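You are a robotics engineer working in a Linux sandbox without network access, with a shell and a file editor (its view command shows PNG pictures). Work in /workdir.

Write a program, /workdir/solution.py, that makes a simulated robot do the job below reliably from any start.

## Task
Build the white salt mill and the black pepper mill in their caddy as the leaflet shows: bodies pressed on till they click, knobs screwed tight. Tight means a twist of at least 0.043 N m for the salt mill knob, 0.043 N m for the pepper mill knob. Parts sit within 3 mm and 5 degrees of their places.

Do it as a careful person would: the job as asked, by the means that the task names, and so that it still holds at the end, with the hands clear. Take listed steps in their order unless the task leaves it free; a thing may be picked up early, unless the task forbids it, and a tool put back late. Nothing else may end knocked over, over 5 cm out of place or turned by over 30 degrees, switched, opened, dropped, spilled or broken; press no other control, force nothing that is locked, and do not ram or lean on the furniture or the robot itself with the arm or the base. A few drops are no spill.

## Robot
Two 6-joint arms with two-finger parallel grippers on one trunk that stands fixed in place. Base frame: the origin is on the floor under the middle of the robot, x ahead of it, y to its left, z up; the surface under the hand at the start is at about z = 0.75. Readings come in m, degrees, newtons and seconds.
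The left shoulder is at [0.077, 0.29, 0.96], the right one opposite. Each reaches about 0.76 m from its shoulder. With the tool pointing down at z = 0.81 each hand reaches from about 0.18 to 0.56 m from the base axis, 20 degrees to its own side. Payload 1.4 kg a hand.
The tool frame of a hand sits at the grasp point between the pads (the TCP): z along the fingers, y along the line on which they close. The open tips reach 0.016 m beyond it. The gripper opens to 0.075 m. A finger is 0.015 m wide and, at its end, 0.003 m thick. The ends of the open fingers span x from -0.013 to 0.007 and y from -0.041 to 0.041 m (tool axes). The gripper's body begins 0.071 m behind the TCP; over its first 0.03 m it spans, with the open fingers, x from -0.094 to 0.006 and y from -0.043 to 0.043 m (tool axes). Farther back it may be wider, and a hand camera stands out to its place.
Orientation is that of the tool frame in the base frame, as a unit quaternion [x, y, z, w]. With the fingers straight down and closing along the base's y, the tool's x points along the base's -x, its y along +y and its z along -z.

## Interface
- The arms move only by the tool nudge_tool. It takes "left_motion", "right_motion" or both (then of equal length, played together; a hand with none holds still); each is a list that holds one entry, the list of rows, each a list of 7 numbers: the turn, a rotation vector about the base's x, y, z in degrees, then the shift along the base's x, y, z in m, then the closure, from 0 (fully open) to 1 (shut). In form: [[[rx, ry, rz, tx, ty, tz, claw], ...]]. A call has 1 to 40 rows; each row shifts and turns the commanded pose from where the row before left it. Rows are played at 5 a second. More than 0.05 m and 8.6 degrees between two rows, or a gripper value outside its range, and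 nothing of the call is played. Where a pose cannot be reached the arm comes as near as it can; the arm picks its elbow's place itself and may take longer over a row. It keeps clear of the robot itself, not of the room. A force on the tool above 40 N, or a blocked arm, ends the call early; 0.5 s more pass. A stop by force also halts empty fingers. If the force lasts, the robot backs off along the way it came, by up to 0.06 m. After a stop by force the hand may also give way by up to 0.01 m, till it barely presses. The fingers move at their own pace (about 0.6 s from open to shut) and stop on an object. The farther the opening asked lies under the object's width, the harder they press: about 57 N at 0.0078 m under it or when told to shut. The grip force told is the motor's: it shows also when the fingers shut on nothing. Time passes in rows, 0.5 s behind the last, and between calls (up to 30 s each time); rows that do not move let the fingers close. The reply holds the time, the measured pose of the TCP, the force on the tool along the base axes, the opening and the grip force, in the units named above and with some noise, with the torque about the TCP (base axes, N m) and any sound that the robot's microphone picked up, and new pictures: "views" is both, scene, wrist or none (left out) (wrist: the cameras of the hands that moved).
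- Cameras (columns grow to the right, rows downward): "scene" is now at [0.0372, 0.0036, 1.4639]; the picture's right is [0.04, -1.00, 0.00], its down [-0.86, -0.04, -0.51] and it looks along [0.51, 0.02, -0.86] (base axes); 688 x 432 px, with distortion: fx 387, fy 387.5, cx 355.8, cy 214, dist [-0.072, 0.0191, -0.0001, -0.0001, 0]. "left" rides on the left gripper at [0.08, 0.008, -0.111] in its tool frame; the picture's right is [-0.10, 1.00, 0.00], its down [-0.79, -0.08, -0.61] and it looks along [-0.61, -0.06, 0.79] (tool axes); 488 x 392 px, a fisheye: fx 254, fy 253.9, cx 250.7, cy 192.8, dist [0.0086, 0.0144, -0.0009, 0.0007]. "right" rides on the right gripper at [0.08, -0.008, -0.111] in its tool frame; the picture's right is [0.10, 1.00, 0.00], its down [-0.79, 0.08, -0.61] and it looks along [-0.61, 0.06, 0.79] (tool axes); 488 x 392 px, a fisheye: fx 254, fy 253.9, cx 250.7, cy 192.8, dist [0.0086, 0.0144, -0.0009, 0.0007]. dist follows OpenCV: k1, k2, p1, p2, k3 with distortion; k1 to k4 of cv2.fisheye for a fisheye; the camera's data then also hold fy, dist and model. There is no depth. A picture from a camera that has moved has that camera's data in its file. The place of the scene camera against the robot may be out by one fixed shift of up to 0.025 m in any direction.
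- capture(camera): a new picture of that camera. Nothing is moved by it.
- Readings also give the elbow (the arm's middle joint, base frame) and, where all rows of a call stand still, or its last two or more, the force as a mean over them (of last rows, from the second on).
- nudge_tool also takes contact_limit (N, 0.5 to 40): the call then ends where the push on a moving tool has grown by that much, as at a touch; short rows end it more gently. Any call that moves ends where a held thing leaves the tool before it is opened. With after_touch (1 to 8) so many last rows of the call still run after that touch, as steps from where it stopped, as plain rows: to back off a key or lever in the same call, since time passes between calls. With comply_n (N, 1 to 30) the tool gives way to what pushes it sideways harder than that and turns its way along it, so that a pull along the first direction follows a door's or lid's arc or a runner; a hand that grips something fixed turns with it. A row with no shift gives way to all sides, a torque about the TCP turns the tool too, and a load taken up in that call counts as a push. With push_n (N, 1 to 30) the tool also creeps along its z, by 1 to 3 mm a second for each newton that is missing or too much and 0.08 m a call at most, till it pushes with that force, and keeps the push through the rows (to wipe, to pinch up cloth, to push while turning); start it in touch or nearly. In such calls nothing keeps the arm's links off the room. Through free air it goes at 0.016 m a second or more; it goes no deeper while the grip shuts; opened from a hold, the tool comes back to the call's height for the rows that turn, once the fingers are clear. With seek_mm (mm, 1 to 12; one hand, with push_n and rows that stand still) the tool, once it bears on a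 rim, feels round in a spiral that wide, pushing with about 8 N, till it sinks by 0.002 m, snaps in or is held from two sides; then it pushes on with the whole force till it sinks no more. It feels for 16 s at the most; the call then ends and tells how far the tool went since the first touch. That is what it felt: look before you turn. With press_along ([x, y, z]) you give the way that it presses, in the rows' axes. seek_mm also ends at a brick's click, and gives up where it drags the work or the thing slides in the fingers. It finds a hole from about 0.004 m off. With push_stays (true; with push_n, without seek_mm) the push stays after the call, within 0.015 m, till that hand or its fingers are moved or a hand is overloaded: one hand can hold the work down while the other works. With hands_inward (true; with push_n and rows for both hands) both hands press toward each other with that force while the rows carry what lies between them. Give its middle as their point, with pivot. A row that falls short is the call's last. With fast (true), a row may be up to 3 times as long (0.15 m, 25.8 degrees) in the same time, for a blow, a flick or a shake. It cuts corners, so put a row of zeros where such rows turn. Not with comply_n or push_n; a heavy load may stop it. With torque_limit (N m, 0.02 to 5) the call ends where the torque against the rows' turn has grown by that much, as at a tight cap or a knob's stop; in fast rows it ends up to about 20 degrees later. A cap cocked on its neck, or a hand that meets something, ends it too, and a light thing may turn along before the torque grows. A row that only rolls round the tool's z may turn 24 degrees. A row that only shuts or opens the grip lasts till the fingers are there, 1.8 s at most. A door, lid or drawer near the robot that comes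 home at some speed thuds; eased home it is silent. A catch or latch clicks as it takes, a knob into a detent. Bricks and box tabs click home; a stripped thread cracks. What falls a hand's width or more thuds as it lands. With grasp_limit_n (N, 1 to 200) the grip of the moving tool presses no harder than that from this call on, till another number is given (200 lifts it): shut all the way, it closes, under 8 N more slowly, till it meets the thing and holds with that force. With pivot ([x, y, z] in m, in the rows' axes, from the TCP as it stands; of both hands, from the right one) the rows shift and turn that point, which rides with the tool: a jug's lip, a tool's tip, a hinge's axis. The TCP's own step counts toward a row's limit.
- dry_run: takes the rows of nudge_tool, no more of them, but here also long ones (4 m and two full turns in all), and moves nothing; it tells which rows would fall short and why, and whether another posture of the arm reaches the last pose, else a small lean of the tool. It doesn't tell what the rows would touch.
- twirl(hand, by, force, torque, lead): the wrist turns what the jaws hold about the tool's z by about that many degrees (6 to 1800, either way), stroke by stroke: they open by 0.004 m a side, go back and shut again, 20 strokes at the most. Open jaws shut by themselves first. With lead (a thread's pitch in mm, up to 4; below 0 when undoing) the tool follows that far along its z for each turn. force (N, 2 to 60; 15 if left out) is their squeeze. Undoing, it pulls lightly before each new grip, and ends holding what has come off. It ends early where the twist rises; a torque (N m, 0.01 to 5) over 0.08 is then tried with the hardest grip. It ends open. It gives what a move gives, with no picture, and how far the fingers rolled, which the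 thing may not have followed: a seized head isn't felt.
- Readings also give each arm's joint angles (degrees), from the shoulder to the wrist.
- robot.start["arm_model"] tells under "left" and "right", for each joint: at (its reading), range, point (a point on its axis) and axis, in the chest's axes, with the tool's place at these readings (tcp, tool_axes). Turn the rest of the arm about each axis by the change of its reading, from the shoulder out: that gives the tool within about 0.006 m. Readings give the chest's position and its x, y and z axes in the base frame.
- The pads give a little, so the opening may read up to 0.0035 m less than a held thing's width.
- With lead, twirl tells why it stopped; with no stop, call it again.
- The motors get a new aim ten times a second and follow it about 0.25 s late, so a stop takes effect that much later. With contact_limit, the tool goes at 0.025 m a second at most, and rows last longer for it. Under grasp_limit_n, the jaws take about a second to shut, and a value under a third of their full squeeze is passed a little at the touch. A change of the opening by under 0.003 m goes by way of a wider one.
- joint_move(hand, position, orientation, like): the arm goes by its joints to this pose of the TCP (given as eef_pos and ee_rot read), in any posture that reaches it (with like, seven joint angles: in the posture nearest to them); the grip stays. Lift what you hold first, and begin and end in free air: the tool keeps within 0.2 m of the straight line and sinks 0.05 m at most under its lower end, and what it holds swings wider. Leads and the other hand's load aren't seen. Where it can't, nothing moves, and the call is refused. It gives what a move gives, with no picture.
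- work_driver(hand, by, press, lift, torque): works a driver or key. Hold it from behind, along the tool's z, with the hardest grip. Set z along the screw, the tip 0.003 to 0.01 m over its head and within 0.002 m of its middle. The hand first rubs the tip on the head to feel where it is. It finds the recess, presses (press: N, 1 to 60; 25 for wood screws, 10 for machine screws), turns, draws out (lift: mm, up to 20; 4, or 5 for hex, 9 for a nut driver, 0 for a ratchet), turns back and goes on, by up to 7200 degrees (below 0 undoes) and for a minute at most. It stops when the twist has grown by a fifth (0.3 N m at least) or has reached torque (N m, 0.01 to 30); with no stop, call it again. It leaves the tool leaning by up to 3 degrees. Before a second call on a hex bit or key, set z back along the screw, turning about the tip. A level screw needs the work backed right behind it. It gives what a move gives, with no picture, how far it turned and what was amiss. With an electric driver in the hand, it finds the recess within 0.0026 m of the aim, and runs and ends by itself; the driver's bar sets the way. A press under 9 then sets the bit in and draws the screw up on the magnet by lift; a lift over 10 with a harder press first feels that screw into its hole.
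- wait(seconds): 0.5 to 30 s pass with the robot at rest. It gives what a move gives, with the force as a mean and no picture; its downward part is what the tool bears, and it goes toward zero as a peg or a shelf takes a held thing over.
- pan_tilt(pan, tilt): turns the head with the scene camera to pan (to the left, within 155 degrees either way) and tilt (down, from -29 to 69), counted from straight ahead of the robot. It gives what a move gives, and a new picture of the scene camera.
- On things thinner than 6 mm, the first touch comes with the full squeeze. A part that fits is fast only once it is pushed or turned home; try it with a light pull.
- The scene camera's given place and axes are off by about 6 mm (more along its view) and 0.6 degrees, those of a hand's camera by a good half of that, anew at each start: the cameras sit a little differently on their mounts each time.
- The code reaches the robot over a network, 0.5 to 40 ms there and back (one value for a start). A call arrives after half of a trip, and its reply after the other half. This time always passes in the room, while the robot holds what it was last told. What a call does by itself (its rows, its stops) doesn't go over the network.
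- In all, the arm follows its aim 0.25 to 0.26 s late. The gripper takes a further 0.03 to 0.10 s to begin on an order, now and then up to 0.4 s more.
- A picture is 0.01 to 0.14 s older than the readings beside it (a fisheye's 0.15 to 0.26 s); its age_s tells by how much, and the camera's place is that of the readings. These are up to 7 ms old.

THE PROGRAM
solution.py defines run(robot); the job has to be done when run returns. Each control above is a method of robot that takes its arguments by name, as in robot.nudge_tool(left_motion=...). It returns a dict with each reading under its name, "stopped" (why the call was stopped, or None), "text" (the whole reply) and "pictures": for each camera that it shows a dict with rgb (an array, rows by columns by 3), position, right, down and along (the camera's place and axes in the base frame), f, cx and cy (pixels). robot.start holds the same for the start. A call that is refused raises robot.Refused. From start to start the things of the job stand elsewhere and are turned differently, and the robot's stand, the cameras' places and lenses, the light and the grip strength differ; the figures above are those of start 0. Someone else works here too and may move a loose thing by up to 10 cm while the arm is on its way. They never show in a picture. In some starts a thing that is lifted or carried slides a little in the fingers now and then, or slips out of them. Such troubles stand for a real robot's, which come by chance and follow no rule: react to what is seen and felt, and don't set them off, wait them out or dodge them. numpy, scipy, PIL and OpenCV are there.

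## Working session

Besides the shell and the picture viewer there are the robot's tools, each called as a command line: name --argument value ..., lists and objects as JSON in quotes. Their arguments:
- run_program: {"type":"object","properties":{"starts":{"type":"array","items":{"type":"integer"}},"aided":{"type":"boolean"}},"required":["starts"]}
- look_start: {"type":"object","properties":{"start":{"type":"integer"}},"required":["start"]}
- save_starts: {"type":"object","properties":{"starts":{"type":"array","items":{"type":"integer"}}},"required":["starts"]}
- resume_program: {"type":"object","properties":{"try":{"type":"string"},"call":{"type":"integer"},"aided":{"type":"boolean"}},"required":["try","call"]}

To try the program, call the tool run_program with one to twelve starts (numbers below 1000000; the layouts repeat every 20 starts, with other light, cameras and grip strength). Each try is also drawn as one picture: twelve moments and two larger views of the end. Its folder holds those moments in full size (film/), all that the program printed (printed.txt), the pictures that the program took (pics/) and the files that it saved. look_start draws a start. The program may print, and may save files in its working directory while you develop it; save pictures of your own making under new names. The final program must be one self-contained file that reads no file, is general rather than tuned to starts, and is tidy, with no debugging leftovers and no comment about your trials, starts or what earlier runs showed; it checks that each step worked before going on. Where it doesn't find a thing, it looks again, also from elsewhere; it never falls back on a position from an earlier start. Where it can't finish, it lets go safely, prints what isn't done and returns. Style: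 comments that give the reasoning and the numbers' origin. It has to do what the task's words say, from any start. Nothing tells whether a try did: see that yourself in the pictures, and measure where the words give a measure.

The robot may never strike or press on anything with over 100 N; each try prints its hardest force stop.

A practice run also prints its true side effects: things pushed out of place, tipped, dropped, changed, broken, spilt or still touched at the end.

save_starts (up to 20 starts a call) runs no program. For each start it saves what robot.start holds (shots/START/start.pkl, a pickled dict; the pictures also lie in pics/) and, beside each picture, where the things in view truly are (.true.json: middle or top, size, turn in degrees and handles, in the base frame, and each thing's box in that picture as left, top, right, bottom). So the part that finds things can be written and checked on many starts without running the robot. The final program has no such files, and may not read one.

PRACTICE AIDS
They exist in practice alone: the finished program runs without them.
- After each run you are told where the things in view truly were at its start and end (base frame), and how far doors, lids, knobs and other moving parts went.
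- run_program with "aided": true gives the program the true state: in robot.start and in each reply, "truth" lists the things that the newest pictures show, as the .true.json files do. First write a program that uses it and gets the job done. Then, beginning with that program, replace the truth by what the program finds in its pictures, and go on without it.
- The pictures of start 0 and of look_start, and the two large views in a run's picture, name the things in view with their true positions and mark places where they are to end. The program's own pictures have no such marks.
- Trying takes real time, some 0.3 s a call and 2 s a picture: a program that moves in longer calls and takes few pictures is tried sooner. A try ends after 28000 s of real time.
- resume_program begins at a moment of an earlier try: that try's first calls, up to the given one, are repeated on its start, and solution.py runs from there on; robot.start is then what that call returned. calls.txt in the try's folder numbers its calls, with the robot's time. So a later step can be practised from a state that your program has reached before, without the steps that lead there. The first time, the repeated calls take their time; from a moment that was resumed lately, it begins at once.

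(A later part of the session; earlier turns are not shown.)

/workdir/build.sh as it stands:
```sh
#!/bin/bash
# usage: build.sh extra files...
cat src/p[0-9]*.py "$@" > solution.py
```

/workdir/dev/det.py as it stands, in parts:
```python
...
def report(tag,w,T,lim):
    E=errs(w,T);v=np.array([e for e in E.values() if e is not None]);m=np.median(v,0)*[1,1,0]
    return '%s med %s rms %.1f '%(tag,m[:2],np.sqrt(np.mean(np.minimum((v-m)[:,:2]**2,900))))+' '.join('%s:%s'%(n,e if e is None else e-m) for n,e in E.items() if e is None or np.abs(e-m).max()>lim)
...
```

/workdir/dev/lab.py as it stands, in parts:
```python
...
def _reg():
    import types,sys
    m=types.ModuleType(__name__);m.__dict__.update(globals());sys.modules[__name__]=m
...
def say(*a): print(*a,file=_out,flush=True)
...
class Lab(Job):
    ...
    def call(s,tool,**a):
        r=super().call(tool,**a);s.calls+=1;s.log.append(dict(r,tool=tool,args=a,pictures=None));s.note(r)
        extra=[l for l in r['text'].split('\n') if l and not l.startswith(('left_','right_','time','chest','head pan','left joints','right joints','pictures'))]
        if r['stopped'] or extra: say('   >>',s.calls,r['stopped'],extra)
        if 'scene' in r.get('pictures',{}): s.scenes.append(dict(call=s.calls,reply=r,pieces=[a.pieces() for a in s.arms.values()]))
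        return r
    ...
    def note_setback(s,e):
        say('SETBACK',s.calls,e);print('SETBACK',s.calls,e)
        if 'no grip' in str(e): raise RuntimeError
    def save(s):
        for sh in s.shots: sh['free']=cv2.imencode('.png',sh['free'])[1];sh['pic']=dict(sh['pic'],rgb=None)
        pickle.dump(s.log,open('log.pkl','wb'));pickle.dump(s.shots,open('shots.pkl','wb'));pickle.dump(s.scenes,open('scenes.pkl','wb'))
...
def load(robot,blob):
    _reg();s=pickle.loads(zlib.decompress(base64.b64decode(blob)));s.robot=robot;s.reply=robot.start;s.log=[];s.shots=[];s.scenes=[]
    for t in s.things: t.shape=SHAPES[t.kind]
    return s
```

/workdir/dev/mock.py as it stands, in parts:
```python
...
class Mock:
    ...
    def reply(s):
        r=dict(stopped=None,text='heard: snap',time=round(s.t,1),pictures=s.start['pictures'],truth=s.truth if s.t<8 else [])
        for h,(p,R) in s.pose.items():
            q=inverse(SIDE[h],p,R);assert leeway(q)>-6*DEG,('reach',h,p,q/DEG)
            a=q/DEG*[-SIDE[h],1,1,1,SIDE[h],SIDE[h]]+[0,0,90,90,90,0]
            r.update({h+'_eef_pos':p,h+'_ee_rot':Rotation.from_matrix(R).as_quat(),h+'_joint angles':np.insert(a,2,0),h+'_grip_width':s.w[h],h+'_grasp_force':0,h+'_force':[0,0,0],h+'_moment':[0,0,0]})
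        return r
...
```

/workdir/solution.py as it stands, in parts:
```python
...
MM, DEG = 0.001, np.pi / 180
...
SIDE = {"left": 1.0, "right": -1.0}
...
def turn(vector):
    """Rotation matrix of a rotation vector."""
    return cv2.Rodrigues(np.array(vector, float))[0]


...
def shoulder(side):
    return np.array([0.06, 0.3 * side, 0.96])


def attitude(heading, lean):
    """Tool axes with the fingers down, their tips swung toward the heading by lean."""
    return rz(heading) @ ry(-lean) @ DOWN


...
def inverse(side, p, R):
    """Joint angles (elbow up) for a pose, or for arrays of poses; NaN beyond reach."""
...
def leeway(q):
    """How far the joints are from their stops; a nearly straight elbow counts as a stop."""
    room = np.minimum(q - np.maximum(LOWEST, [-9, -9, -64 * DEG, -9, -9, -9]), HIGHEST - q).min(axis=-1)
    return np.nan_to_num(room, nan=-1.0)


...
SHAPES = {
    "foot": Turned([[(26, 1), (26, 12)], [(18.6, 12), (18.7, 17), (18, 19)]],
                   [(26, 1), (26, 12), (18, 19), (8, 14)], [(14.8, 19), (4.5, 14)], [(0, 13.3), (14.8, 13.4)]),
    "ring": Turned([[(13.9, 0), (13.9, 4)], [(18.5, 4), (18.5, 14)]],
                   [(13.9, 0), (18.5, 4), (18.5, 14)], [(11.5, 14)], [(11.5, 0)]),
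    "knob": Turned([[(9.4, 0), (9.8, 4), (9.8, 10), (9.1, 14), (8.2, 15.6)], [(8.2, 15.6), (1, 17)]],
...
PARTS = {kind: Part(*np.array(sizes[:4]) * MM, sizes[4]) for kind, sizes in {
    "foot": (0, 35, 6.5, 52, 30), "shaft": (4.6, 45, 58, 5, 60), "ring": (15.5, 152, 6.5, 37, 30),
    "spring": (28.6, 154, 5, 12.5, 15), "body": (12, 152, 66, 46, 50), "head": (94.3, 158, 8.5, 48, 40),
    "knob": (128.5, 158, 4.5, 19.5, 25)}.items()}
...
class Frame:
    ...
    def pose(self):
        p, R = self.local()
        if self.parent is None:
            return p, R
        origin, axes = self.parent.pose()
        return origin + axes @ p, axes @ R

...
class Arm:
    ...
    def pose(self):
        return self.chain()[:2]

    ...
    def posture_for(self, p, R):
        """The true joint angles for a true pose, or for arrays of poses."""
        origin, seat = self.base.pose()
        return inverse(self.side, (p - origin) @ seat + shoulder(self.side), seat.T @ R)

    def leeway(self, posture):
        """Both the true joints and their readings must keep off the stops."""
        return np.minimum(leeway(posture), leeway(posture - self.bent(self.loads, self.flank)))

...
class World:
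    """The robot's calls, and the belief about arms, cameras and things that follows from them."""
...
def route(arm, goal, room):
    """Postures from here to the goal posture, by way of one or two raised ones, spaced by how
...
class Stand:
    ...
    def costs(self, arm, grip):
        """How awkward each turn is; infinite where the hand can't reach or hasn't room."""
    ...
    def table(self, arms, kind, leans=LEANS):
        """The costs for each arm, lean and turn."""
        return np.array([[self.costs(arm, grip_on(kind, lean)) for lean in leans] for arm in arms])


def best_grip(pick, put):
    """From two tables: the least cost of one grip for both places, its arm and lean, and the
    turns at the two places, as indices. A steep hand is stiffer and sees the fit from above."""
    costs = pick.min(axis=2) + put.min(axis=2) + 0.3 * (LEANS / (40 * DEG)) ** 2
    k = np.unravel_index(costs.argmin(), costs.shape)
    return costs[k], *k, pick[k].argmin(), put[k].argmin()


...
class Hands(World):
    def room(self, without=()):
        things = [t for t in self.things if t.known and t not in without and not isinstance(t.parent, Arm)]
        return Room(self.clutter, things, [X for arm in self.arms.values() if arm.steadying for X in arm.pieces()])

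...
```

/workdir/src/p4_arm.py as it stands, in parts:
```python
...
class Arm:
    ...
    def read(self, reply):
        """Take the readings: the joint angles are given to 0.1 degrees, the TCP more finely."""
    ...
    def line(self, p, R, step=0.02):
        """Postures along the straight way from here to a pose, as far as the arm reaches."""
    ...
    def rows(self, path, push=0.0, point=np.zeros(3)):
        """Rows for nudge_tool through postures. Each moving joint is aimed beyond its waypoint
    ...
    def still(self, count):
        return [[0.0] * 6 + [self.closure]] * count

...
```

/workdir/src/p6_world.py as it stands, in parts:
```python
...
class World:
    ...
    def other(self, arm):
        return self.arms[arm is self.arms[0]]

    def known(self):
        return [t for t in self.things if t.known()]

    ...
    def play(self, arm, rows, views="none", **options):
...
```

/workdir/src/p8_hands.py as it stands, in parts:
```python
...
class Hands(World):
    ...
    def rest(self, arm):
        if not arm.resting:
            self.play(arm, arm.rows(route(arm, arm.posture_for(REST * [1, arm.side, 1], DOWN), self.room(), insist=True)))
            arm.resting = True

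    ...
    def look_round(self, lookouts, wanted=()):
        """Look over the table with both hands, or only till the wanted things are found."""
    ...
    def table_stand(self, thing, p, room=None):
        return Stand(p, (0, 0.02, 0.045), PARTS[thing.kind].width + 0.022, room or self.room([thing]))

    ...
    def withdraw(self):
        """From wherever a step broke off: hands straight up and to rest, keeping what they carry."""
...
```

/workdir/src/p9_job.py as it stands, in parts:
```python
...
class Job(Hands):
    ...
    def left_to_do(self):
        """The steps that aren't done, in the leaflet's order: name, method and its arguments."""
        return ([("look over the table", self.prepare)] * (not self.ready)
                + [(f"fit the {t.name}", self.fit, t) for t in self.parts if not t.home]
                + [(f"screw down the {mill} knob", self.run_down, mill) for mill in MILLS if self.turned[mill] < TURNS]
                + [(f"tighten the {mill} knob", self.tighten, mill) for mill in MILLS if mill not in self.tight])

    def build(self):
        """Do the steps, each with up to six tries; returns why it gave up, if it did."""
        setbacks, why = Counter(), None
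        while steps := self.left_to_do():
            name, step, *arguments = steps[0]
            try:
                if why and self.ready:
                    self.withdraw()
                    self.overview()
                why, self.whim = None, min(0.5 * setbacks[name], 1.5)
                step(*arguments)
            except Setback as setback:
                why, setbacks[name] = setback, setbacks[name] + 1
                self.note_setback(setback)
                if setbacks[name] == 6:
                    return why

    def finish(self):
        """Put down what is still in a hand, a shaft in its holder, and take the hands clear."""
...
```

```bash
cd /workdir && cat dev/lab.py dev/mock.py dev/lib.py dev/det.py dev/exp12.py dev/exp13.py dev/tries.py
```

```text
import pickle, time, base64, zlib, traceback
np.set_printoptions(precision=1,suppress=True,linewidth=200)
def _reg():
    import types,sys
    m=types.ModuleType(__name__);m.__dict__.update(globals());sys.modules[__name__]=m
_out=open('log.txt','w')
def say(*a): print(*a,file=_out,flush=True)
def _traced(name):
    def f(s,*a,**k):
        say('%s(%s) [%d t%.0f]'%(name,' '.join(getattr(x,'name',x) for x in a if isinstance(x,(str,Thing,Arm))),s.calls,s.reply['time']));t=time.process_time()
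        r=getattr(super(Lab,s),name)(*a,**k)
        if name in('fit','tighten','run_down'): say(' done',name,'cpu %.0f'%(time.process_time()-t));s.mark(name)
        return r
    return f
class Lab(Job):
    def __init__(s,robot):
        _reg();super().__init__(robot);s.log=[robot.start];s.calls=0;s.truth={};s.shots=[];s.scenes=[];s.springs=None;s.note(robot.start)
    def __getstate__(s): return {k:v for k,v in s.__dict__.items() if k not in('robot','log','view','reply','shots','scenes')}
    for _n in('fit','tighten','run_down','hand_over','take','carry','enter','leave','back_off','rest','let_go','press','nod'): locals()[_n]=_traced(_n)
    def call(s,tool,**a):
        r=super().call(tool,**a);s.calls+=1;s.log.append(dict(r,tool=tool,args=a,pictures=None));s.note(r)
        extra=[l for l in r['text'].split('\n') if l and not l.startswith(('left_','right_','time','chest','head pan','left joints','right joints','pictures'))]
        if r['stopped'] or extra: say('   >>',s.calls,r['stopped'],extra)
        if 'scene' in r.get('pictures',{}): s.scenes.append(dict(call=s.calls,reply=r,pieces=[a.pieces() for a in s.arms.values()]))
        return r
    def note(s,r):
        for t in r.get('truth',[]):
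            n=t['name']
            if n=='mill spring':
                sp=[u for u in s.things if u.kind=='spring' and u.known]
                if len(sp)<2: continue
                n=min(sp,key=lambda u:np.linalg.norm(u.pose()[0]-t['centre'])).name
            elif n.split()[0] in('salt','pepper'): n=n.split()[0]+' '+n.split()[-1]
            elif n in('mill caddy','shaft holder'): n=n.split()[-1]
            else: continue
            old=s.truth.get(n);s.truth[n]=dict(t,call=s.calls)
            th=next((u for u in s.things if u.name==n),None)
            if old and th and not isinstance(th.parent,Arm) and (np.linalg.norm(np.subtract(old['centre'],t['centre']))>.004 or abs(old['tilt']-t['tilt'])>4):
                say('   MOVED',n,old['call'],s.calls,np.array(old['centre'])*1000,np.array(t['centre'])*1000,'tilt',old['tilt'],t['tilt'])
    def mark(s,name):
        say('MARK',name,s.calls,s.reply['time']);pickle.dump(s,open(f'state_{s.calls}.pkl','wb'))
    def note_setback(s,e):
        say('SETBACK',s.calls,e);print('SETBACK',s.calls,e)
        if 'no grip' in str(e): raise RuntimeError
    def save(s):
        for sh in s.shots: sh['free']=cv2.imencode('.png',sh['free'])[1];sh['pic']=dict(sh['pic'],rgb=None)
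        pickle.dump(s.log,open('log.pkl','wb'));pickle.dump(s.shots,open('shots.pkl','wb'));pickle.dump(s.scenes,open('scenes.pkl','wb'))
    watch=None
    def surround(s,arm,thing,grip,spin,opening):
        s.watch=thing;say('surround',arm.name,thing.name,'lean %.0f yaw %.0f'%(-np.arctan2(grip[1][0,2],-grip[1][2,2])/DEG,np.arctan2(spin[1,0],spin[0,0])/DEG),'[%d]'%s.calls);return super().surround(arm,thing,grip,spin,opening)
    def see(s,a):
        p0,R0=a.pose();t0=time.process_time();sup=super().see(a);p1,R1=a.pose();t=a.held or s.watch
        say(' look',s.calls,a.name[0],(p1-p0)*1000,turn_vector(R1@R0.T)/DEG,'lag%.1f w%.1f cpu%.1f'%(a.lag()/DEG,a.opening*1000,time.process_time()-t0),' '.join('%s%s:%d'%((u.mill or '')[:1],u.kind[:2],v*100) for u,v in sup.items() if v<.4 or u is t),s.tell(t) if t else '')
        s.shots.append(dict(call=s.calls,hand=a.name,pic=s.reply['pictures'][a.name],cam=a.camera.pose(),tool=a.pose(),opening=a.opening,things={t.name:t.pose() for t in s.things if t.known},truth=dict(s.truth),free=s.view.free,held=a.held and a.held.name,sup={u.name:v for u,v in sup.items()}))
        return sup
    def err(s,t):
        p,R=t.pose();return (p+R[:,2]*t.shape.height/2-s.truth[t.name]['centre'])*1000
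    def tell(s,t):
        if t.name not in s.truth: return ''
        u=s.truth[t.name];R=t.pose()[1];out='| %s'%t.name
        if u['call']!=s.calls: return out+' OLD'
        out+=' err %s tilt %d/%.1f'%(s.err(t),u['tilt'],np.arccos(min(1,R[2,2]))/DEG)
        if isinstance(t.parent,Arm):
            p,A=t.parent.pose();out+=' inhand %s'%((u['centre']-p)@A*1000)
        f=s.truth.get(t.mill+' foot')
        if t.kind!='foot' and s.part(t.mill,'foot').home and np.hypot(*np.subtract(u['centre'],f['centre'])[:2])<.02:
            out+=' rel %s'%((np.subtract(u['centre'],f['centre'])-UP*(t.shape.height-.019)/2)*1000)
        return out
    def steer(s,*a,**k):
        c=s.calls;m=super().steer(*a,**k);say('  steer',s.calls-c,m[:3]*1000,m[3:]/DEG);return m
    def yaws(s,mill): return ' '.join('%s %d%s z%.0f t%d'%(k,s.truth[mill+' '+k]['yaw'],'' if s.truth[mill+' '+k]['call']==s.calls else '?',s.truth[mill+' '+k]['centre'][2]*1000,s.truth[mill+' '+k]['tilt']) for k in('knob','shaft','head','body','foot'))
    def swing_back(s,arm,knob):
        super().swing_back(arm,knob);say('  yaws',s.yaws(knob.mill))
    def start_strokes(s,arm,knob,stroke):
        say('strokes',arm.name,'lean %.0f first %.0f sweep %.0f'%(LEANS[stroke[0]]/DEG,stroke[1]*7.5,stroke[2]*7.5));super().start_strokes(arm,knob,stroke)
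def load(robot,blob):
    _reg();s=pickle.loads(zlib.decompress(base64.b64decode(blob)));s.robot=robot;s.reply=robot.start;s.log=[];s.shots=[];s.scenes=[]
    for t in s.things: t.shape=SHAPES[t.kind]
    return s
# kinematics-only dry run of an experiment: python3 dev/mock.py START
import sys,pickle,json,glob,os
src=open('/workdir/solution.py').read();st=int(sys.argv[1]);os.makedirs(f'/tmp/mock{st}',exist_ok=True);os.chdir(f'/tmp/mock{st}');exec(compile(src,'/workdir/solution.py','exec'))
class Mock:
    class Refused(Exception): pass
    def __init__(s):
        s.start=pickle.load(open(f'/workdir/shots/{st}/start.pkl','rb'));s.t=0;s.width=0
        T={}
        for f in glob.glob(f'/workdir/shots/{st}/pics/*.true.json'):
            for t in json.load(open(f))['things']: T[t['name'],tuple(t['centre'])]=t
        s.start['truth']=s.truth=[t for t in T.values()]
        for n in('salt mill knob','pepper mill knob','mill spring'):
            if sum(t['name']==n for t in s.truth)<1+(n=='mill spring'): s.truth.append(dict(name=n,centre=[.26,.2-len(n)*.03+.2,.758],tilt=0,yaw=0,foot_top_z=[.75,.767],size=[.02]*3));print('added',n)
        s.pose={h:[np.array(s.start[h+'_eef_pos']),Rotation.from_quat(s.start[h+'_ee_rot']).as_matrix()] for h in SIDE};s.w={h:.075 for h in SIDE}
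    def reply(s):
        r=dict(stopped=None,text='heard: snap',time=round(s.t,1),pictures=s.start['pictures'],truth=s.truth if s.t<8 else [])
        for h,(p,R) in s.pose.items():
            q=inverse(SIDE[h],p,R);assert leeway(q)>-6*DEG,('reach',h,p,q/DEG)
            a=q/DEG*[-SIDE[h],1,1,1,SIDE[h],SIDE[h]]+[0,0,90,90,90,0]
            r.update({h+'_eef_pos':p,h+'_ee_rot':Rotation.from_matrix(R).as_quat(),h+'_joint angles':np.insert(a,2,0),h+'_grip_width':s.w[h],h+'_grasp_force':0,h+'_force':[0,0,0],h+'_moment':[0,0,0]})
        return r
    def nudge_tool(s,left_motion=None,right_motion=None,pivot=None,**k):
        for h,m in(('left',left_motion),('right',right_motion)):
            if m:
                assert 1<=len(m[0])<=40;s.t+=.5+.2*len(m[0])
                for row in m[0]:
                    assert np.linalg.norm(row[:3])<=24 and np.linalg.norm(row[3:6])<=.05 and 0<=row[6]<=1
                    s.pose[h][0]=s.pose[h][0]+row[3:6];s.pose[h][1]=turn(np.array(row[:3])*DEG)@s.pose[h][1]
                    if any(row[:6]) or row[6]<1 or 'grasp_limit_n' in k: s.w[h]=.075*(1-row[6]) if row[6]<1 else s.width
        return s.reply()
    def __getattr__(s,n): return lambda **k:s.reply()
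Arm.FRICTION=Arm.FRICTION*0;Arm.BY_LOAD=Arm.BY_LOAD*0;Arm.HANG=Arm.HANG*0
def _see(s,a): s.view=View(s.reply['pictures'][a.name],a.camera);return {}
World.see=_see
_t=Hands.shut
def _shut(s,a,t,*x,**k): s.robot.width=PARTS[t.kind].width;_t(s,a,t,*x,**k)
Hands.shut=_shut
Lab.mark=lambda s,n:say('MARK',n,s.calls,s.reply['time']);Lab.save=lambda s:None;Lab.yaws=lambda s,m:''
def _ns(s,e): raise RuntimeError(e)
Lab.note_setback=_ns
run(Mock())
# loads the sources into this namespace, with dev helpers
import glob,pickle,time,sys,os
for _f in sorted(glob.glob('/workdir/src/p[0-9]*.py')): exec(compile(open(_f).read(),_f,'exec'))
np.set_printoptions(precision=2,suppress=True,linewidth=200)
def draw(view,things,solids,scale=2,mask=True):
    im=cv2.resize(view.rgb[...,::-1],None,fx=scale,fy=scale,interpolation=cv2.INTER_CUBIC)
    for t in things:
        p,R=t.pose()
        for q in view.project(outline(view,t.shape,p,R,solids,gap=max(.5,4/scale))[0]@R.T+p):
            x,y=np.round((q+.5)*scale-.5).astype(int);im[y,x]=(0,255,0)
    if mask:
        m=cv2.resize(view.free,None,fx=scale,fy=scale,interpolation=cv2.INTER_NEAREST);im[cv2.morphologyEx(m,cv2.MORPH_GRADIENT,np.ones((2,2)))>0]=(255,0,255)
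    return im
def grid(ims,c):
    ims=list(ims)+[ims[0]*0]*(-len(ims)%c)
    return np.vstack([np.hstack(ims[i:i+c]) for i in range(0,len(ims),c)])
class Fixed:
    def __init__(s,p,R,kind=None): s.pp=(p,R);s.shape=SHAPES.get(kind)
    def pose(s): return s.pp
def shot_view(sh):
    v=View(sh['pic'],Fixed(*sh['cam']));v.free=sh['free'];return v
def shot_things(sh): return {n:Fixed(*p,n.split()[-1]) for n,p in sh['things'].items()}
def shot_image(sh,scale=2,overlay=True):
    v=shot_view(sh);T=shot_things(sh).values()
    im=draw(v,T if overlay else [],[(t.shape,*t.pose()) for t in T],scale,mask=overlay);cv2.putText(im,str(sh['call']),(10,30),0,1,(0,255,255),2);return im
@lru_cache(40)
def pic_files(run):
    L=pickle.load(open(run+'/log.pkl','rb'));out={}
    for h in SIDE:
        files=sorted(glob.glob(f'{run}/pics/*_{h}.png'),key=lambda f:int(os.path.basename(f).split('_')[0]))[1:]
        calls=[k for k,r in enumerate(L) if k and r['args'].get('views')=='wrist' and h+'_motion' in r['args']]
        assert len(files)==len(calls),(len(files),len(calls))
        out.update({(k,h):f for k,f in zip(calls,files)})
    return out
class Shots(dict):
    def __init__(s,run):
        s.run=glob.glob(f'/workdir/runs/{run}*')[0];s.update({sh['call']:sh for sh in pickle.load(open(s.run+'/shots.pkl','rb'))})
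    def full(s,call):
        sh=dict(s[call])
        if sh['pic']['rgb'] is None:
            sh['pic']=dict(sh['pic'],rgb=cv2.imread(pic_files(s.run)[call,sh['hand']])[...,::-1].copy());sh['free']=cv2.imdecode(sh['free'],0)
        return sh
# offline: overview + the stored wrist views. usage: det.py [-v] starts...
exec(open('/workdir/dev/det0.py').read())
np.set_printoptions(precision=1)
class Rep:
    class Refused(Exception): pass
    def __init__(s,A): s.A=A;s.start=A[0];s.k=0
    def __getattr__(s,n):
        def f(**a): s.k+=1;return s.A[s.k]
        return f
def truth_of(A):
    T={}
    for r in A:
        for t in r.get('truth',[]):
            n=t['name']
            if n=='mill spring': n='spring%d'%(t['centre'][1]*100)
            elif n.split()[0] in('salt','pepper'): n=n.split()[0]+' '+n.split()[-1]
            elif n in('mill caddy','shaft holder'): n=n.split()[-1]
            else: continue
            T[n]=t
    return T
def errs(w,T):
    E={}
    for t in w.things:
        if not t.known(): E[t.name]=None;continue
        p,R=t.pose();c=p+R[:,2]*t.shape.height/2
        us=[u for n,u in T.items() if n==t.name or t.kind=='spring' and n.startswith('spring')]
        if not us: continue
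        u=min(us,key=lambda u:np.linalg.norm(c-u['centre']))
        E[t.name]=np.r_[(c-u['centre'])[:2]*1000,wrap(np.arctan2(R[1,0],R[0,0])/DEG-u['yaw'],360) if t.mill is None else 0]
    return E
def report(tag,w,T,lim):
    E=errs(w,T);v=np.array([e for e in E.values() if e is not None]);m=np.median(v,0)*[1,1,0]
    return '%s med %s rms %.1f '%(tag,m[:2],np.sqrt(np.mean(np.minimum((v-m)[:,:2]**2,900))))+' '.join('%s:%s'%(n,e if e is None else e-m) for n,e in E.items() if e is None or np.abs(e-m).max()>lim)
def run_one(st,verbose=False,views=True):
    A=load(st);T=truth_of(A);R=Rep(A);w=World(R);t0=time.time()
    w.call('x');w.call('x');w.overview();print(st,report('scene',w,T,14),'%.0fs'%(time.time()-t0))
    while views and R.k<len(A)-1:
        r=w.call('x')
        for a in w.arms:
            if a.name in r.get('pictures',{}):
                f=w.see(a);before={t.name for t in w.known()};w.audit(Chart(w.view),[t for t,v in f.items() if v<.3 and t.parent is None]);after={t.name for t in w.known()}
                if verbose or before!=after or np.mean([*f.values()] or [0])<.5: print('   ',R.k,a.name,'n',len(f),'mean %.2f'%np.mean([*f.values()] or [0]),'new',after-before,'lost',before-after,report('',w,T,6) if verbose else '')
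    if views: print('   ',report('end',w,T,4),'%.0fs'%(time.time()-t0))
    return w
if __name__=='__main__':
    for st in sys.argv[1:]:
        if st[0]!='-': run_one(int(st),'-v' in sys.argv,'-s' not in sys.argv)
class Exp(Lab):
    def survey(s):
        first=not s.things
        for a in s.arms.values():
            if not a.resting: s.play(a,a.rows([a.posture_for(REST*[1,a.side,1],DOWN)]));a.resting=True
        r=s.call('capture',camera='scene') if False else s.call('pan_tilt',pan=0,tilt=52)
        if first:
            s.things=[Thing(s.belief,k) for k in('caddy','holder')]+[Thing(s.belief,k,m) for k in PARTS for m in MILLS]
            sp=sorted((t for t in r['truth'] if t['name']=='mill spring'),key=lambda t:-t['centre'][1])
            for m,t in zip(MILLS,sp): s.truth[m+' spring']=dict(t,call=s.calls)
            if 'holder' not in s.truth:
                a,b=s.truth['salt shaft'],s.truth['pepper shaft'];s.truth['holder']=dict(a,centre=list(np.add(a['centre'],b['centre'])/2*[1,1,0]+[0,0,.7555]),foot_top_z=[.75,.762])
            s.clutter[Room.cell(np.array([.79,0]))[0]:]=1.1
            for t in r['truth']:
                if not any(w in t['name'] for w in('mill','salt','pepper','holder')):
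                    say('other',t['name'],t['centre'],t['size']);c=np.array(t['centre']);h=max(t['size'][:2])/2
                    a,b=Room.cell(c-h),Room.cell(c+h);s.clutter[a[0]:b[0],a[1]:b[1]]=t['foot_top_z'][1]
        for t in s.things:
            u=s.truth.get(t.name)
            if u is None: say('not in view',t.name);continue
            if t.home or t.known and (u['call']!=s.calls or np.linalg.norm(s.err(t))<3): continue
            if u['tilt']>10: raise RuntimeError(f'{t.name} lies tilted {u}')
            say('found',t.name,u['centre'],u['yaw'])
            t.attach(None,[*(u['centre'][:2]+s.rng.normal(0,.0012,2)),u['foot_top_z'][0]],rz(u['yaw']*DEG),spread(np.array([1.5,1.5,0]),np.array([0,0,.7 if t.mill is None else 0])))
    def calibrate(s):
        for a in s.arms.values():
            for p,az,lean in(((.40,.15,.98),0,10),((.38,.08,.95),50,0),((.5,.2,.95),-30,25)):
                p=np.array(p)*[1,a.side,1];d=p-shoulder(a.side);s.look(a,s.way_to(a,p,attitude(np.arctan2(d[1],d[0])+az*DEG*a.side,lean*DEG)))
    def torque_up(s,arm,knob):
        def tell(tag): say(' twist',tag,'M',np.array(arm.moment)*100,'F',arm.force,'lag',(inverse(arm.side,*arm.aim)-arm.q)/DEG,'w%.1f g%.1f'%(arm.opening*1000,s.reply[arm.name+'_grasp_force']),'holder M',s.other(arm).moment*100)
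        s.twist(arm,knob);tell('open')
        for force in (4,4,4,6,8,8) if knob.mill=='salt' else (4,4,6,8,12,20,30,45,60):
            s.swing_back(arm,knob);s.shut(arm,knob,force);s.twist(arm,knob);tell(force);s.let_go(arm,.01)
        s.swing_back(arm,knob);s.twist(arm,knob);tell('open')
def run(robot):
    s=Exp(robot)
    try: s.build()
    except Exception as e: say(traceback.format_exc());print('FAILED',s.calls,repr(e)[:200])
    finally: s.save()
class Exp2(Exp):
    def call(s,tool,**a):
        r=super().call(tool,**a);s.all.append(dict(r,tool=tool,args=a));return r
    def build(s):
        s.all=[s.robot.start];s.survey();s.calibrate()
        for a in list(s.arms.values())[::-1]:
            for p,az,lean in(((.34,.35,.97),5,0),((.50,.33,.95),-70,20),((.32,.05,.96),0,0)):
                p=np.array(p)*[1,a.side,1];d=p-shoulder(a.side)
                try: s.look(a,s.way_to(a,p,attitude(np.arctan2(d[1],d[0])+az*DEG*a.side,lean*DEG)))
                except Setback as e: print(e,p)
    def save(s):
        pickle.dump(s.all,open('all.pkl','wb'));super().save()
def run(robot):
    s=Exp2(robot)
    try: s.build()
    except Exception as e: say(traceback.format_exc());print('FAILED',s.calls,repr(e)[:200])
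    finally: s.save()
import sys,glob,re
from collections import defaultdict
D=defaultdict(list)
for f in sorted(glob.glob(f'/workdir/runs/{sys.argv[1]}*/log.txt')):
    st=f.split('start')[1].split('/')[0];kind=None;n=None;e=0
    def close(ok=True):
        global n
        if n is not None: D[kind,e].append('%s:%d%s'%(st,(n+1)//2,'' if ok else 'X'));n=None
    for l in open(f):
        if l.startswith('fit('): close();kind=l[4:].split(')')[0].split()[1];e=0
        elif l.startswith('enter('): close();n=0;e+=1
        elif l.startswith('nod(') and n is not None: n+=1
        elif l.startswith('SETBACK'): close("go in" not in l)
    close()
for k,v in D.items(): print(k,' '.join(v))
```

```bash
cd /workdir && python3 - <<'E'
import re
p='src/p9_job.py';s=open(p).read()
s=s.replace("""                why, setbacks[name] = setback, setbacks[name] + 1
                self.note_setback(setback)
""","""                why, setbacks[name] = setback, setbacks[name] + 1
                self.report(f"Trying to {name}: {why}.")
""")
s=s.replace('''    def build(self):
''','''    def report(self, text):
        print(text)

    def build(self):
''')
s+='''

def run(robot):
    job = Job(robot)
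    job.build()
    for _ in range(3):
        try:
            job.finish()
            break
        except Setback as setback:
            print(f"Clearing the hands: {setback}.")
    left = [name for name, *_ in job.left_to_do()]
    print("Not done: " + "; ".join(left) + "." if left else "Both mills are built, and their knobs are tight.")
'''
open(p,'w').write(s)

p='dev/lab.py';s=open(p).read()
s=s.replace("'hand_over','take'","'fetch','put_down','seek','feel','overview','take'").replace("'back_off'","'withdraw'")
s=s.replace("s.arms.values()","s.arms").replace("u.known]","u.known()]").replace("if t.known}","if t.known()}")
s=s.replace("""    def note_setback(s,e):
        say('SETBACK',s.calls,e);print('SETBACK',s.calls,e)
        if 'no grip' in str(e): raise RuntimeError
""","""    def report(s,e):
        say('SETBACK',s.calls,e);print('SETBACK',s.calls,str(e)[:150])
    def pin(s,view,thing,p,R):
        super().pin(view,thing,p,R);say('  found',thing.name,p*1000)
    def audit(s,chart,things):
        super().audit(chart,things);say('  audit',[t.name for t in things],'missing',[t.name for t in s.things if not t.known()])
    def follow_slide(s,view,thing):
        p=thing.p.copy();super().follow_slide(view,thing)
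        if (p!=thing.p).any(): say('  SLIDE',thing.name,(thing.p-p)*1000)
    def twist(s,arm,knob):
        r=super().twist(arm,knob);say('  twist %.3f'%r,'M',arm.moment*100,'F',arm.force,'g%.1f'%s.reply[arm.name+'_grasp_force'],'holder M',s.other(arm).moment*100);return r
""")
s=s.replace("        if t.name not in s.truth: return ''","        if t.name not in s.truth or not t.known(): return ''")
s=s.replace("    def call(s,tool,**a):\n        r=super().call(tool,**a);","    def call(s,tool,**a):\n        try: r=super().call(tool,**a)\n        except Setback as e: say('REFUSED',tool,e);raise\n        ")
s+='''
_run=run
def run(robot):
    global Job
    box=[]
    def make(r): box.append(Exp(r));return box[0]
    Job=make
    try: _run(robot)
    except Exception as e: say(traceback.format_exc());print('FAILED',box[0].calls,repr(e)[:200])
    finally:
        box[0].save();say('END',box[0].calls,box[0].reply['time'])
class Exp(Lab): pass
'''
open(p,'w').write(s)
E
cat dev/det0.py; cat dev/lab.py | sed -n 15,32p; grep -n "heard" -r runs/020_start0/log.txt | head -5; head -c 1500 runs/020_start7/calls.txt
```

```text
exec(open('/workdir/dev/lib.py').read())
def pv(pic): return View(pic,Fixed(np.array(pic['position']),np.array([pic['right'],pic['down'],pic['along']]).T))
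def load(st):
    return pickle.load(open(glob.glob(f'/workdir/runs/02[12]_start{st}/all.pkl')[0],'rb'))
    return f
class Lab(Job):
    def __init__(s,robot):
        _reg();super().__init__(robot);s.log=[robot.start];s.calls=0;s.truth={};s.shots=[];s.scenes=[];s.springs=None;s.note(robot.start)
    def __getstate__(s): return {k:v for k,v in s.__dict__.items() if k not in('robot','log','view','reply','shots','scenes')}
    for _n in('fit','tighten','run_down','fetch','put_down','seek','feel','overview','take','carry','enter','leave','withdraw','rest','let_go','press','nod'): locals()[_n]=_traced(_n)
    def call(s,tool,**a):
        try: r=super().call(tool,**a)
        except Setback as e: say('REFUSED',tool,e);raise
        s.calls+=1;s.log.append(dict(r,tool=tool,args=a,pictures=None));s.note(r)
        extra=[l for l in r['text'].split('\n') if l and not l.startswith(('left_','right_','time','chest','head pan','left joints','right joints','pictures'))]
        if r['stopped'] or extra: say('   >>',s.calls,r['stopped'],extra)
        if 'scene' in r.get('pictures',{}): s.scenes.append(dict(call=s.calls,reply=r,pieces=[a.pieces() for a in s.arms]))
        return r
    def note(s,r):
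        for t in r.get('truth',[]):
            n=t['name']
            if n=='mill spring':
226:   >> 168 None ['heard: snap']
251:   >> 191 None ['heard: snap']
453:   >> 378 None ['heard: thud']
515:   >> 442 None ['heard: thud']
1 1.6 s nudge_tool
2 2.9 s nudge_tool
3 4.0 s pan_tilt
4 7.2 s nudge_tool
5 10.9 s nudge_tool
6 15.2 s nudge_tool
7 20.2 s nudge_tool
8 23.4 s nudge_tool
9 27.1 s nudge_tool
10 31.4 s nudge_tool
11 36.4 s nudge_tool
12 39.6 s nudge_tool
13 42.5 s nudge_tool
14 44.0 s nudge_tool
15 44.9 s nudge_tool
16 46.2 s nudge_tool
17 48.4 s nudge_tool
18 52.6 s nudge_tool
19 55.1 s nudge_tool
20 56.5 s nudge_tool
21 57.4 s nudge_tool
22 58.3 s nudge_tool
23 59.2 s nudge_tool
24 61.2 s nudge_tool
25 63.0 s nudge_tool
26 65.1 s nudge_tool
27 70.8 s nudge_tool
28 75.1 s nudge_tool
29 76.4 s nudge_tool
30 78.8 s nudge_tool
31 80.2 s nudge_tool
32 81.1 s nudge_tool
33 82.0 s nudge_tool
34 83.4 s nudge_tool
35 85.5 s nudge_tool
36 90.5 s nudge_tool
37 93.0 s nudge_tool
38 94.5 s nudge_tool
39 95.4 s nudge_tool
40 96.4 s nudge_tool
41 97.3 s nudge_tool
42 99.0 s nudge_tool
43 100.9 s nudge_tool
44 103.1 s nudge_tool
45 108.5 s nudge_tool
46 114.0 s nudge_tool
47 115.3 s nudge_tool
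48 117.9 s nudge_tool
49 119.3 s nudge_tool
50 120.3 s nudge_tool
51 121.2 s nudge_tool
52 122.5 s nudge_tool
53 124.7 s nudge_tool
54 128.6 s nudge_tool
55 131.1 s nudge_tool
56 132.6 s nudge_tool
57 133.5 s nudge_tool
58 134.4 s nudge_tool
59 135.4 s nudge_tool
60 137.1 s nudge_tool
61 139.0 s nudge_tool
62 141.2 s nudge_tool
63 144.1 s nudge_tool
64 150.1 s nudge_tool
65 155.1 s nudge_tool
66 157.5 s nudge_tool
67 158.9 s nudge_tool
68 159.9 s nudge_tool
69 160.8 s nudge_tool
70 162.1 s nudge_tool
71 164.2 s nudge_
```

```bash
cd /workdir && cat > dev/mock.py <<'E'
# kinematics-only dry run: python3 dev/mock.py START...   (uses solution.py built with dev/lab.py)
import sys,pickle,json,glob,os
src=open('/workdir/solution.py').read();os.makedirs('/tmp/mock',exist_ok=True);os.chdir('/tmp/mock');exec(compile(src,'/workdir/solution.py','exec'))
class Mock:
    class Refused(Exception): pass
    def __init__(s,st):
        s.A=pickle.load(open(glob.glob(f'/workdir/runs/02[12]_start{st}/all.pkl')[0],'rb'));s.start=s.A[0];s.k=0;s.t=0;s.width=0;s.live=False
    def go_live(s):
        s.live=True;r=s.A[s.k]
        s.pose={h:[np.array(r[h+'_eef_pos']),Rotation.from_quat(r[h+'_ee_rot']).as_matrix()] for h in SIDE};s.w={h:.075 for h in SIDE}
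    def reply(s):
        if not s.live: s.k+=1;return s.A[s.k]
        r=dict(stopped=None,text='heard: snap',time=round(s.t,1),pictures={})
        for h,(p,R) in s.pose.items():
            q=inverse(SIDE[h],p,R);assert leeway(q)>-6*DEG,('reach',h,p,q/DEG)
            a=q/DEG*[-SIDE[h],1,1,1,SIDE[h],SIDE[h]]+[0,0,90,90,90,0]
            r.update({h+'_eef_pos':p,h+'_ee_rot':Rotation.from_matrix(R).as_quat(),h+'_joint angles':np.insert(a,2,0),h+'_grip_width':s.w[h],h+'_grasp_force':60*(s.w[h]==s.width),h+'_force':[0,0,0],h+'_moment':[0,0,.1*(s.w[h]==s.width)]})
        return r
    def nudge_tool(s,left_motion=None,right_motion=None,pivot=None,**k):
        for h,m in(('left',left_motion),('right',right_motion)):
            if m:
                assert 1<=len(m[0])<=40;s.t+=.5+.2*len(m[0])
                for row in m[0]:
                    assert np.linalg.norm(row[:3])<=8.6 and np.linalg.norm(row[3:6])<=.05 and 0<=row[6]<=1
                    s.pose[h][0]=s.pose[h][0]+row[3:6];s.pose[h][1]=turn(np.array(row[:3])*DEG)@s.pose[h][1]
                    if any(row[:6]) or row[6]<1 or 'grasp_limit_n' in k: s.w[h]=.075*(1-row[6]) if row[6]<1 else s.width
        return s.reply()
    def __getattr__(s,n): return lambda **k:s.reply()
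class M(Lab):
    def see(s,a):
        if not s.robot.live: return World.see(s,a)
        s.fits={};return {}
    def check(s,*a,**k):
        if not s.robot.live: super().check(*a,**k)
    def overview(s):
        if not s.robot.live: super().overview()
    def shut(s,a,t,*x,**k): s.robot.width=PARTS[t.kind].width;super().shut(a,t,*x,**k)
    def mark(s,n): say('MARK',n,s.calls,s.reply['time'])
    def yaws(s,m): return ''
    def note(s,r): pass
    def fetch(s,t,put):
        pick=s.table_stand(t,t.pose()[0]).table(s.arms,t.kind);c=best_grip(pick,put);s.costs.append('%s%s:%.1f'%(t.mill[0],t.kind[:2],c[0]))
        return super().fetch(t,put)
    def put_down(s,*a): s.costs.append('DOWN');super().put_down(*a)
    def start_strokes(s,arm,knob,stroke): s.costs.append('%s%d'%(arm.name[0].upper(),stroke[2]*7.5));super().start_strokes(arm,knob,stroke)
def one(st):
    global _out
    _out=open(f'log{st}.txt','w');R=Mock(st);s=M(R);s.costs=[];t0=time.process_time()
    s.call('x');s.call('x');s.overview()
    looks=''
    for a in s.arms:
        for place,heading,lean in LOOKOUTS:
            p=np.array(place)*[1,a.side,1];x,y,_=p-shoulder(a.side);q=a.posture_for(p,attitude(np.arctan2(y,x)+heading*a.side*DEG,lean*DEG))
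            looks+='R' if not a.leeway(q)>0 else '.' if route(a,q,s.room()) is not None else 'X'
        looks+=' '
    f=f'state{st}.pkl'
    if os.path.exists(f) and '-f' not in sys.argv:
        s=pickle.load(open(f,'rb'));s.robot=R;s.log=[];s.shots=[];s.scenes=[];R.k=len(R.A)-1;s.reply=R.A[-1]
        for t in s.things: t.shape=SHAPES[t.kind]
    else:
        while R.k<len(R.A)-1:
            r=s.call('x')
            for a in s.arms:
                if a.name in r.get('pictures',{}): s.check(s.see(a),always=True)
        _reg();pickle.dump(s,open(f,'wb'))
    R.go_live();s.ready=True
    for a in s.arms: a.aim=a.read_pose;a.FRICTION=a.BY_LOAD=a.HANG=np.zeros(6);a.resting=False
    try: s.build();s.finish()
    except Exception: print(traceback.format_exc())
    print(st,looks,s.calls,'t%.0f cpu%.0f'%(R.t,time.process_time()-t0),' '.join(s.costs),[x[0] for x in s.left_to_do()][:1],flush=True)
for st in sys.argv[1:]:
    if st[0]!='-': one(int(st))
E
./build.sh dev/lab.py; export OMP_NUM_THREADS=1; time python3 dev/mock.py 100
```

```text
100 ......... .........  449 t1045 cpu83 sfo:0.0 pfo:0.0 ssh:0.2 psh:0.2 sri:0.5 pri:0.8 ssp:0.7 psp:1.2 sbo:0.1 pbo:0.1 she:0.1 phe:0.2 skn:0.1 pkn:0.1 R120 R142 R45 L45 []
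real	1m24.685s
user	1m23.861s
sys	0m0.636s
```

```bash
cd /workdir && export OMP_NUM_THREADS=1; (python3 dev/mock.py 101 102 103 104 105 > tmp/m1.txt 2>&1 &  python3 dev/mock.py 106 107 108 109 110 > tmp/m2.txt 2>&1; wait); cat tmp/m1.txt tmp/m2.txt
```

```text
101 ......... ...XX....  398 t922 cpu101 sfo:0.0 pfo:0.0 ssh:0.4 psh:0.0 sri:0.6 pri:0.7 ssp:0.4 psp:0.5 sbo:0.2 pbo:0.0 she:0.5 phe:0.2 skn:0.2 pkn:0.0 R180 R180 R67 R60 []
102 ......... .........  426 t992 cpu95 sfo:0.5 pfo:0.0 ssh:0.2 psh:0.3 sri:0.7 pri:0.4 ssp:0.8 psp:1.1 sbo:0.2 pbo:0.1 she:0.2 phe:0.4 skn:0.1 pkn:0.0 R142 R150 R60 L37 []
103 ......... .........  439 t991 cpu92 sfo:inf DOWN pfo:0.0 ssh:0.5 psh:0.0 sri:inf DOWN pri:0.7 ssp:0.8 psp:2.0 sbo:0.2 pbo:0.1 she:0.3 phe:0.1 skn:0.4 pkn:0.4 R135 R157 R60 R75 []
104 ......... .........  409 t934 cpu98 sfo:0.2 pfo:0.0 ssh:0.2 psh:0.1 sri:2.1 pri:0.9 ssp:1.6 psp:0.5 sbo:0.1 pbo:0.1 she:0.7 phe:0.2 skn:0.0 pkn:0.0 R150 R180 R67 R45 []
105 ......... .........  423 t949 cpu78 sfo:0.1 pfo:0.0 ssh:0.3 psh:0.5 sri:0.8 pri:2.1 ssp:1.1 psp:1.6 sbo:0.1 pbo:0.7 she:0.2 phe:0.5 skn:0.1 pkn:0.1 R150 R135 R75 R52 []
106 ......... .........  409 t938 cpu97 sfo:0.3 pfo:0.1 ssh:0.4 psh:0.5 sri:0.6 pri:2.2 ssp:0.6 psp:0.8 sbo:0.2 pbo:0.3 she:0.1 phe:1.4 skn:0.0 pkn:0.3 L180 L150 L75 L67 []
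107 ....X.... .........  422 t966 cpu106 sfo:0.0 pfo:0.2 ssh:0.3 psh:0.2 sri:0.6 pri:0.5 ssp:0.7 psp:0.4 sbo:0.1 pbo:0.1 she:0.1 phe:0.1 skn:0.1 pkn:0.0 R135 L180 L60 R45 []
108 ......... .........  444 t992 cpu77 sfo:0.3 pfo:0.1 ssh:0.3 psh:0.3 sri:2.1 pri:1.0 ssp:0.6 psp:1.6 sbo:0.2 pbo:0.7 she:inf DOWN phe:0.6 skn:0.2 pkn:0.3 R142 R127 R75 R52 []
109 ......... .........  411 t955 cpu97 sfo:0.0 pfo:0.0 ssh:0.4 psh:0.2 sri:0.5 pri:1.9 ssp:0.7 psp:1.2 sbo:0.0 pbo:0.1 she:0.1 phe:0.1 skn:0.3 pkn:0.0 R180 R165 R45 L67 []
110 ......... .........  396 t932 cpu85 sfo:1.0 pfo:0.0 ssh:0.4 psh:0.3 sri:0.7 pri:0.4 ssp:0.5 psp:2.0 sbo:0.1 pbo:0.1 she:0.2 phe:0.7 skn:0.1 pkn:0.0 R180 R180 R75 R82 []
```

```bash
cd /workdir && grep -n -B6 -A25 "left the tool" runs/020_start7/log.txt | cut -c1-220 | head -60
cat > dev/exp14.py <<'E'

class Exp(Lab):
    def lags(s,tag):
        say(tag,*[(inverse(a.side,*a.aim)-a.q)/DEG for a in s.arms],'t',s.reply['time']);print(tag,*[(inverse(a.side,*a.aim)-a.q)/DEG for a in s.arms])
    def build(s):
        for a in s.arms: s.rest(a)
        s.overview();s.lags('rest')
        a=s.arms[0]
        for rep in range(2):
            s.look_round(LOOKOUTS[rep:rep+1]);a=next(a for a in s.arms if not a.resting);s.lags('look')
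            try: s.play(a,a.rows(a.line(a.pose()[0]+[.06,0,.03],a.pose()[1])),contact_limit=.5)
            except Setback as e: print('stop',e)
            else: s.adrift=True;print('no stop')
            s.lags('stopped')
            s.play(a,a.still(3));s.lags('still')
            s.rest(a);s.play(a,a.still(3));s.lags('rested')
            s.withdraw();print(s.reply['text'][:300]);s.lags('synced');s.play(a,a.still(3));s.lags('still')
        s.look_round(LOOKOUTS[2:3]);s.lags('look')
E
./build.sh dev/lab.py dev/exp14.py
```

```text
156-rest(right) [112 t271]
157- look 114 l [ 0.8 -0.6  0.7] [-0.  -0.1  0. ] lag0.2 w35.0 cpu0.3 ssp:81 | salt spring err [-1.4 -0.2  0. ] tilt 0/0.0
158- look 115 l [-0.3 -0.1  0. ] [0.1 0.1 0. ] lag0.1 w35.0 cpu0.2 ssp:78 | salt spring err [-1.4 -0.2  0. ] tilt 0/0.0
159-  steer 3 [-0.2  0.6  0.5] [ 2.5 -0.5 -0.4]
160- look 120 l [ 0.6 -0.4 -0.7] [ 0.  -0.1  0. ] lag-0.0 w11.7 cpu0.3 ssp:80 | salt spring err [-0.4  0.2 -1. ] tilt 0/0.3 inhand [-1.6 -0.6 12.8]
161-carry(left) [120 t293]
162:   >> 121 stopped in row 9 (left hand): the held thing left the tool; the commanded pose is now the measured one ['heard: thud', 'stopped in row 9 (left hand): the held thing left the tool; the commanded pose is now 
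163- look 121 l [-0.9 -0.8  0.1] [-0.1  0.1 -0.2] lag-0.2 w1.1 cpu0.6  | salt spring err [ -56.6 -180.4  182. ] tilt 0/0.2 inhand [-246.8   -6.1  108.2]
164-enter(left) [121 t296]
165- look 122 l [0.4 0.1 0.4] [-0.  -0.1  0. ] lag0.8 w1.1 cpu0.3  | salt spring err [ -44.2 -184.5  164.2] tilt 0/1.3 inhand [-240.6    9.3   90.8]
166-  steer 4 [-0.8  0.4  3.2] [-0.2 -1.1  1.1]
167-nod(left) [126 t302]
168- look 127 l [ 0.7  0.7 -0.4] [ 0.1 -0.   0.1] lag0.9 w1.1 cpu0.5  | salt spring err [ -47.  -181.8  146.2] tilt 0/0.4 inhand [-231.3   -2.4   77.4]
169- look 129 l [-0.  -0.1  1. ] [-0.1 -0.   0. ] lag1.8 w0.1 cpu0.6  | salt spring err [ -42.2 -188.9  135.7] tilt 0/2.9 inhand [-234.2   13.6   56.3]
170-   MOVED salt shaft 129 130 [472.   1. 832.] [467.   1. 832.] tilt 1 5
171- look 131 l [ 0.   0.2 -0.7] [-0.   0.1 -0. ] lag1.3 w0.1 cpu0.5  | salt spring err [ -45.1 -183.3   85.5] tilt 0/0.7 inhand [-209.1    4.9   19.3]
172-   MOVED salt shaft 131 132 [467.   1. 832.] [461.   0. 832.] tilt 5 11
173- look 133 l [ 0.2  0.  -0.1] [-0. -0. -0.] lag2.4 w0.1 cpu0.5  | salt spring err [ -47.2 -182.9   51.4] tilt 0/1.0 inhand [-196.     1.9  -13.1]
174-leave(left) [133 t316]
175-let_go(left) [133 t316]
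176-   MOVED salt foot 133 134 [473.   1. 770.] [470.   2. 776.] tilt 0 13
177-   MOVED salt shaft 133 134 [461.   0. 832.] [444.   7. 833.] tilt 11 25
178-   MOVED salt ring 133 134 [472.   1. 783.] [466.   3. 788.] tilt 0 13
179-   MOVED salt foot 134 135 [470.   2. 776.] [472.   2. 770.] tilt 13 0
180-   MOVED salt shaft 134 135 [444.   7. 833.] [460.   2. 832.] tilt 25 10
181-   MOVED salt ring 134 135 [466.   3. 788.] [471.   2. 783.] tilt 13 0
182- look 135 l [0.4 0.7 0.1] [ 0.1 -0.   0.1] lag0.6 w11.9 cpu0.8 ssp:37 | salt spring err [ -46.2 -183.4   39.5] tilt 0/0.0
183- done fit cpu 8
184-MARK fit 135 322.2
185-fit(pepper spring) [135 t322]
186-take(right pepper spring) [135 t322]
187-surround right pepper spring lean -25 yaw 7 [135]
```

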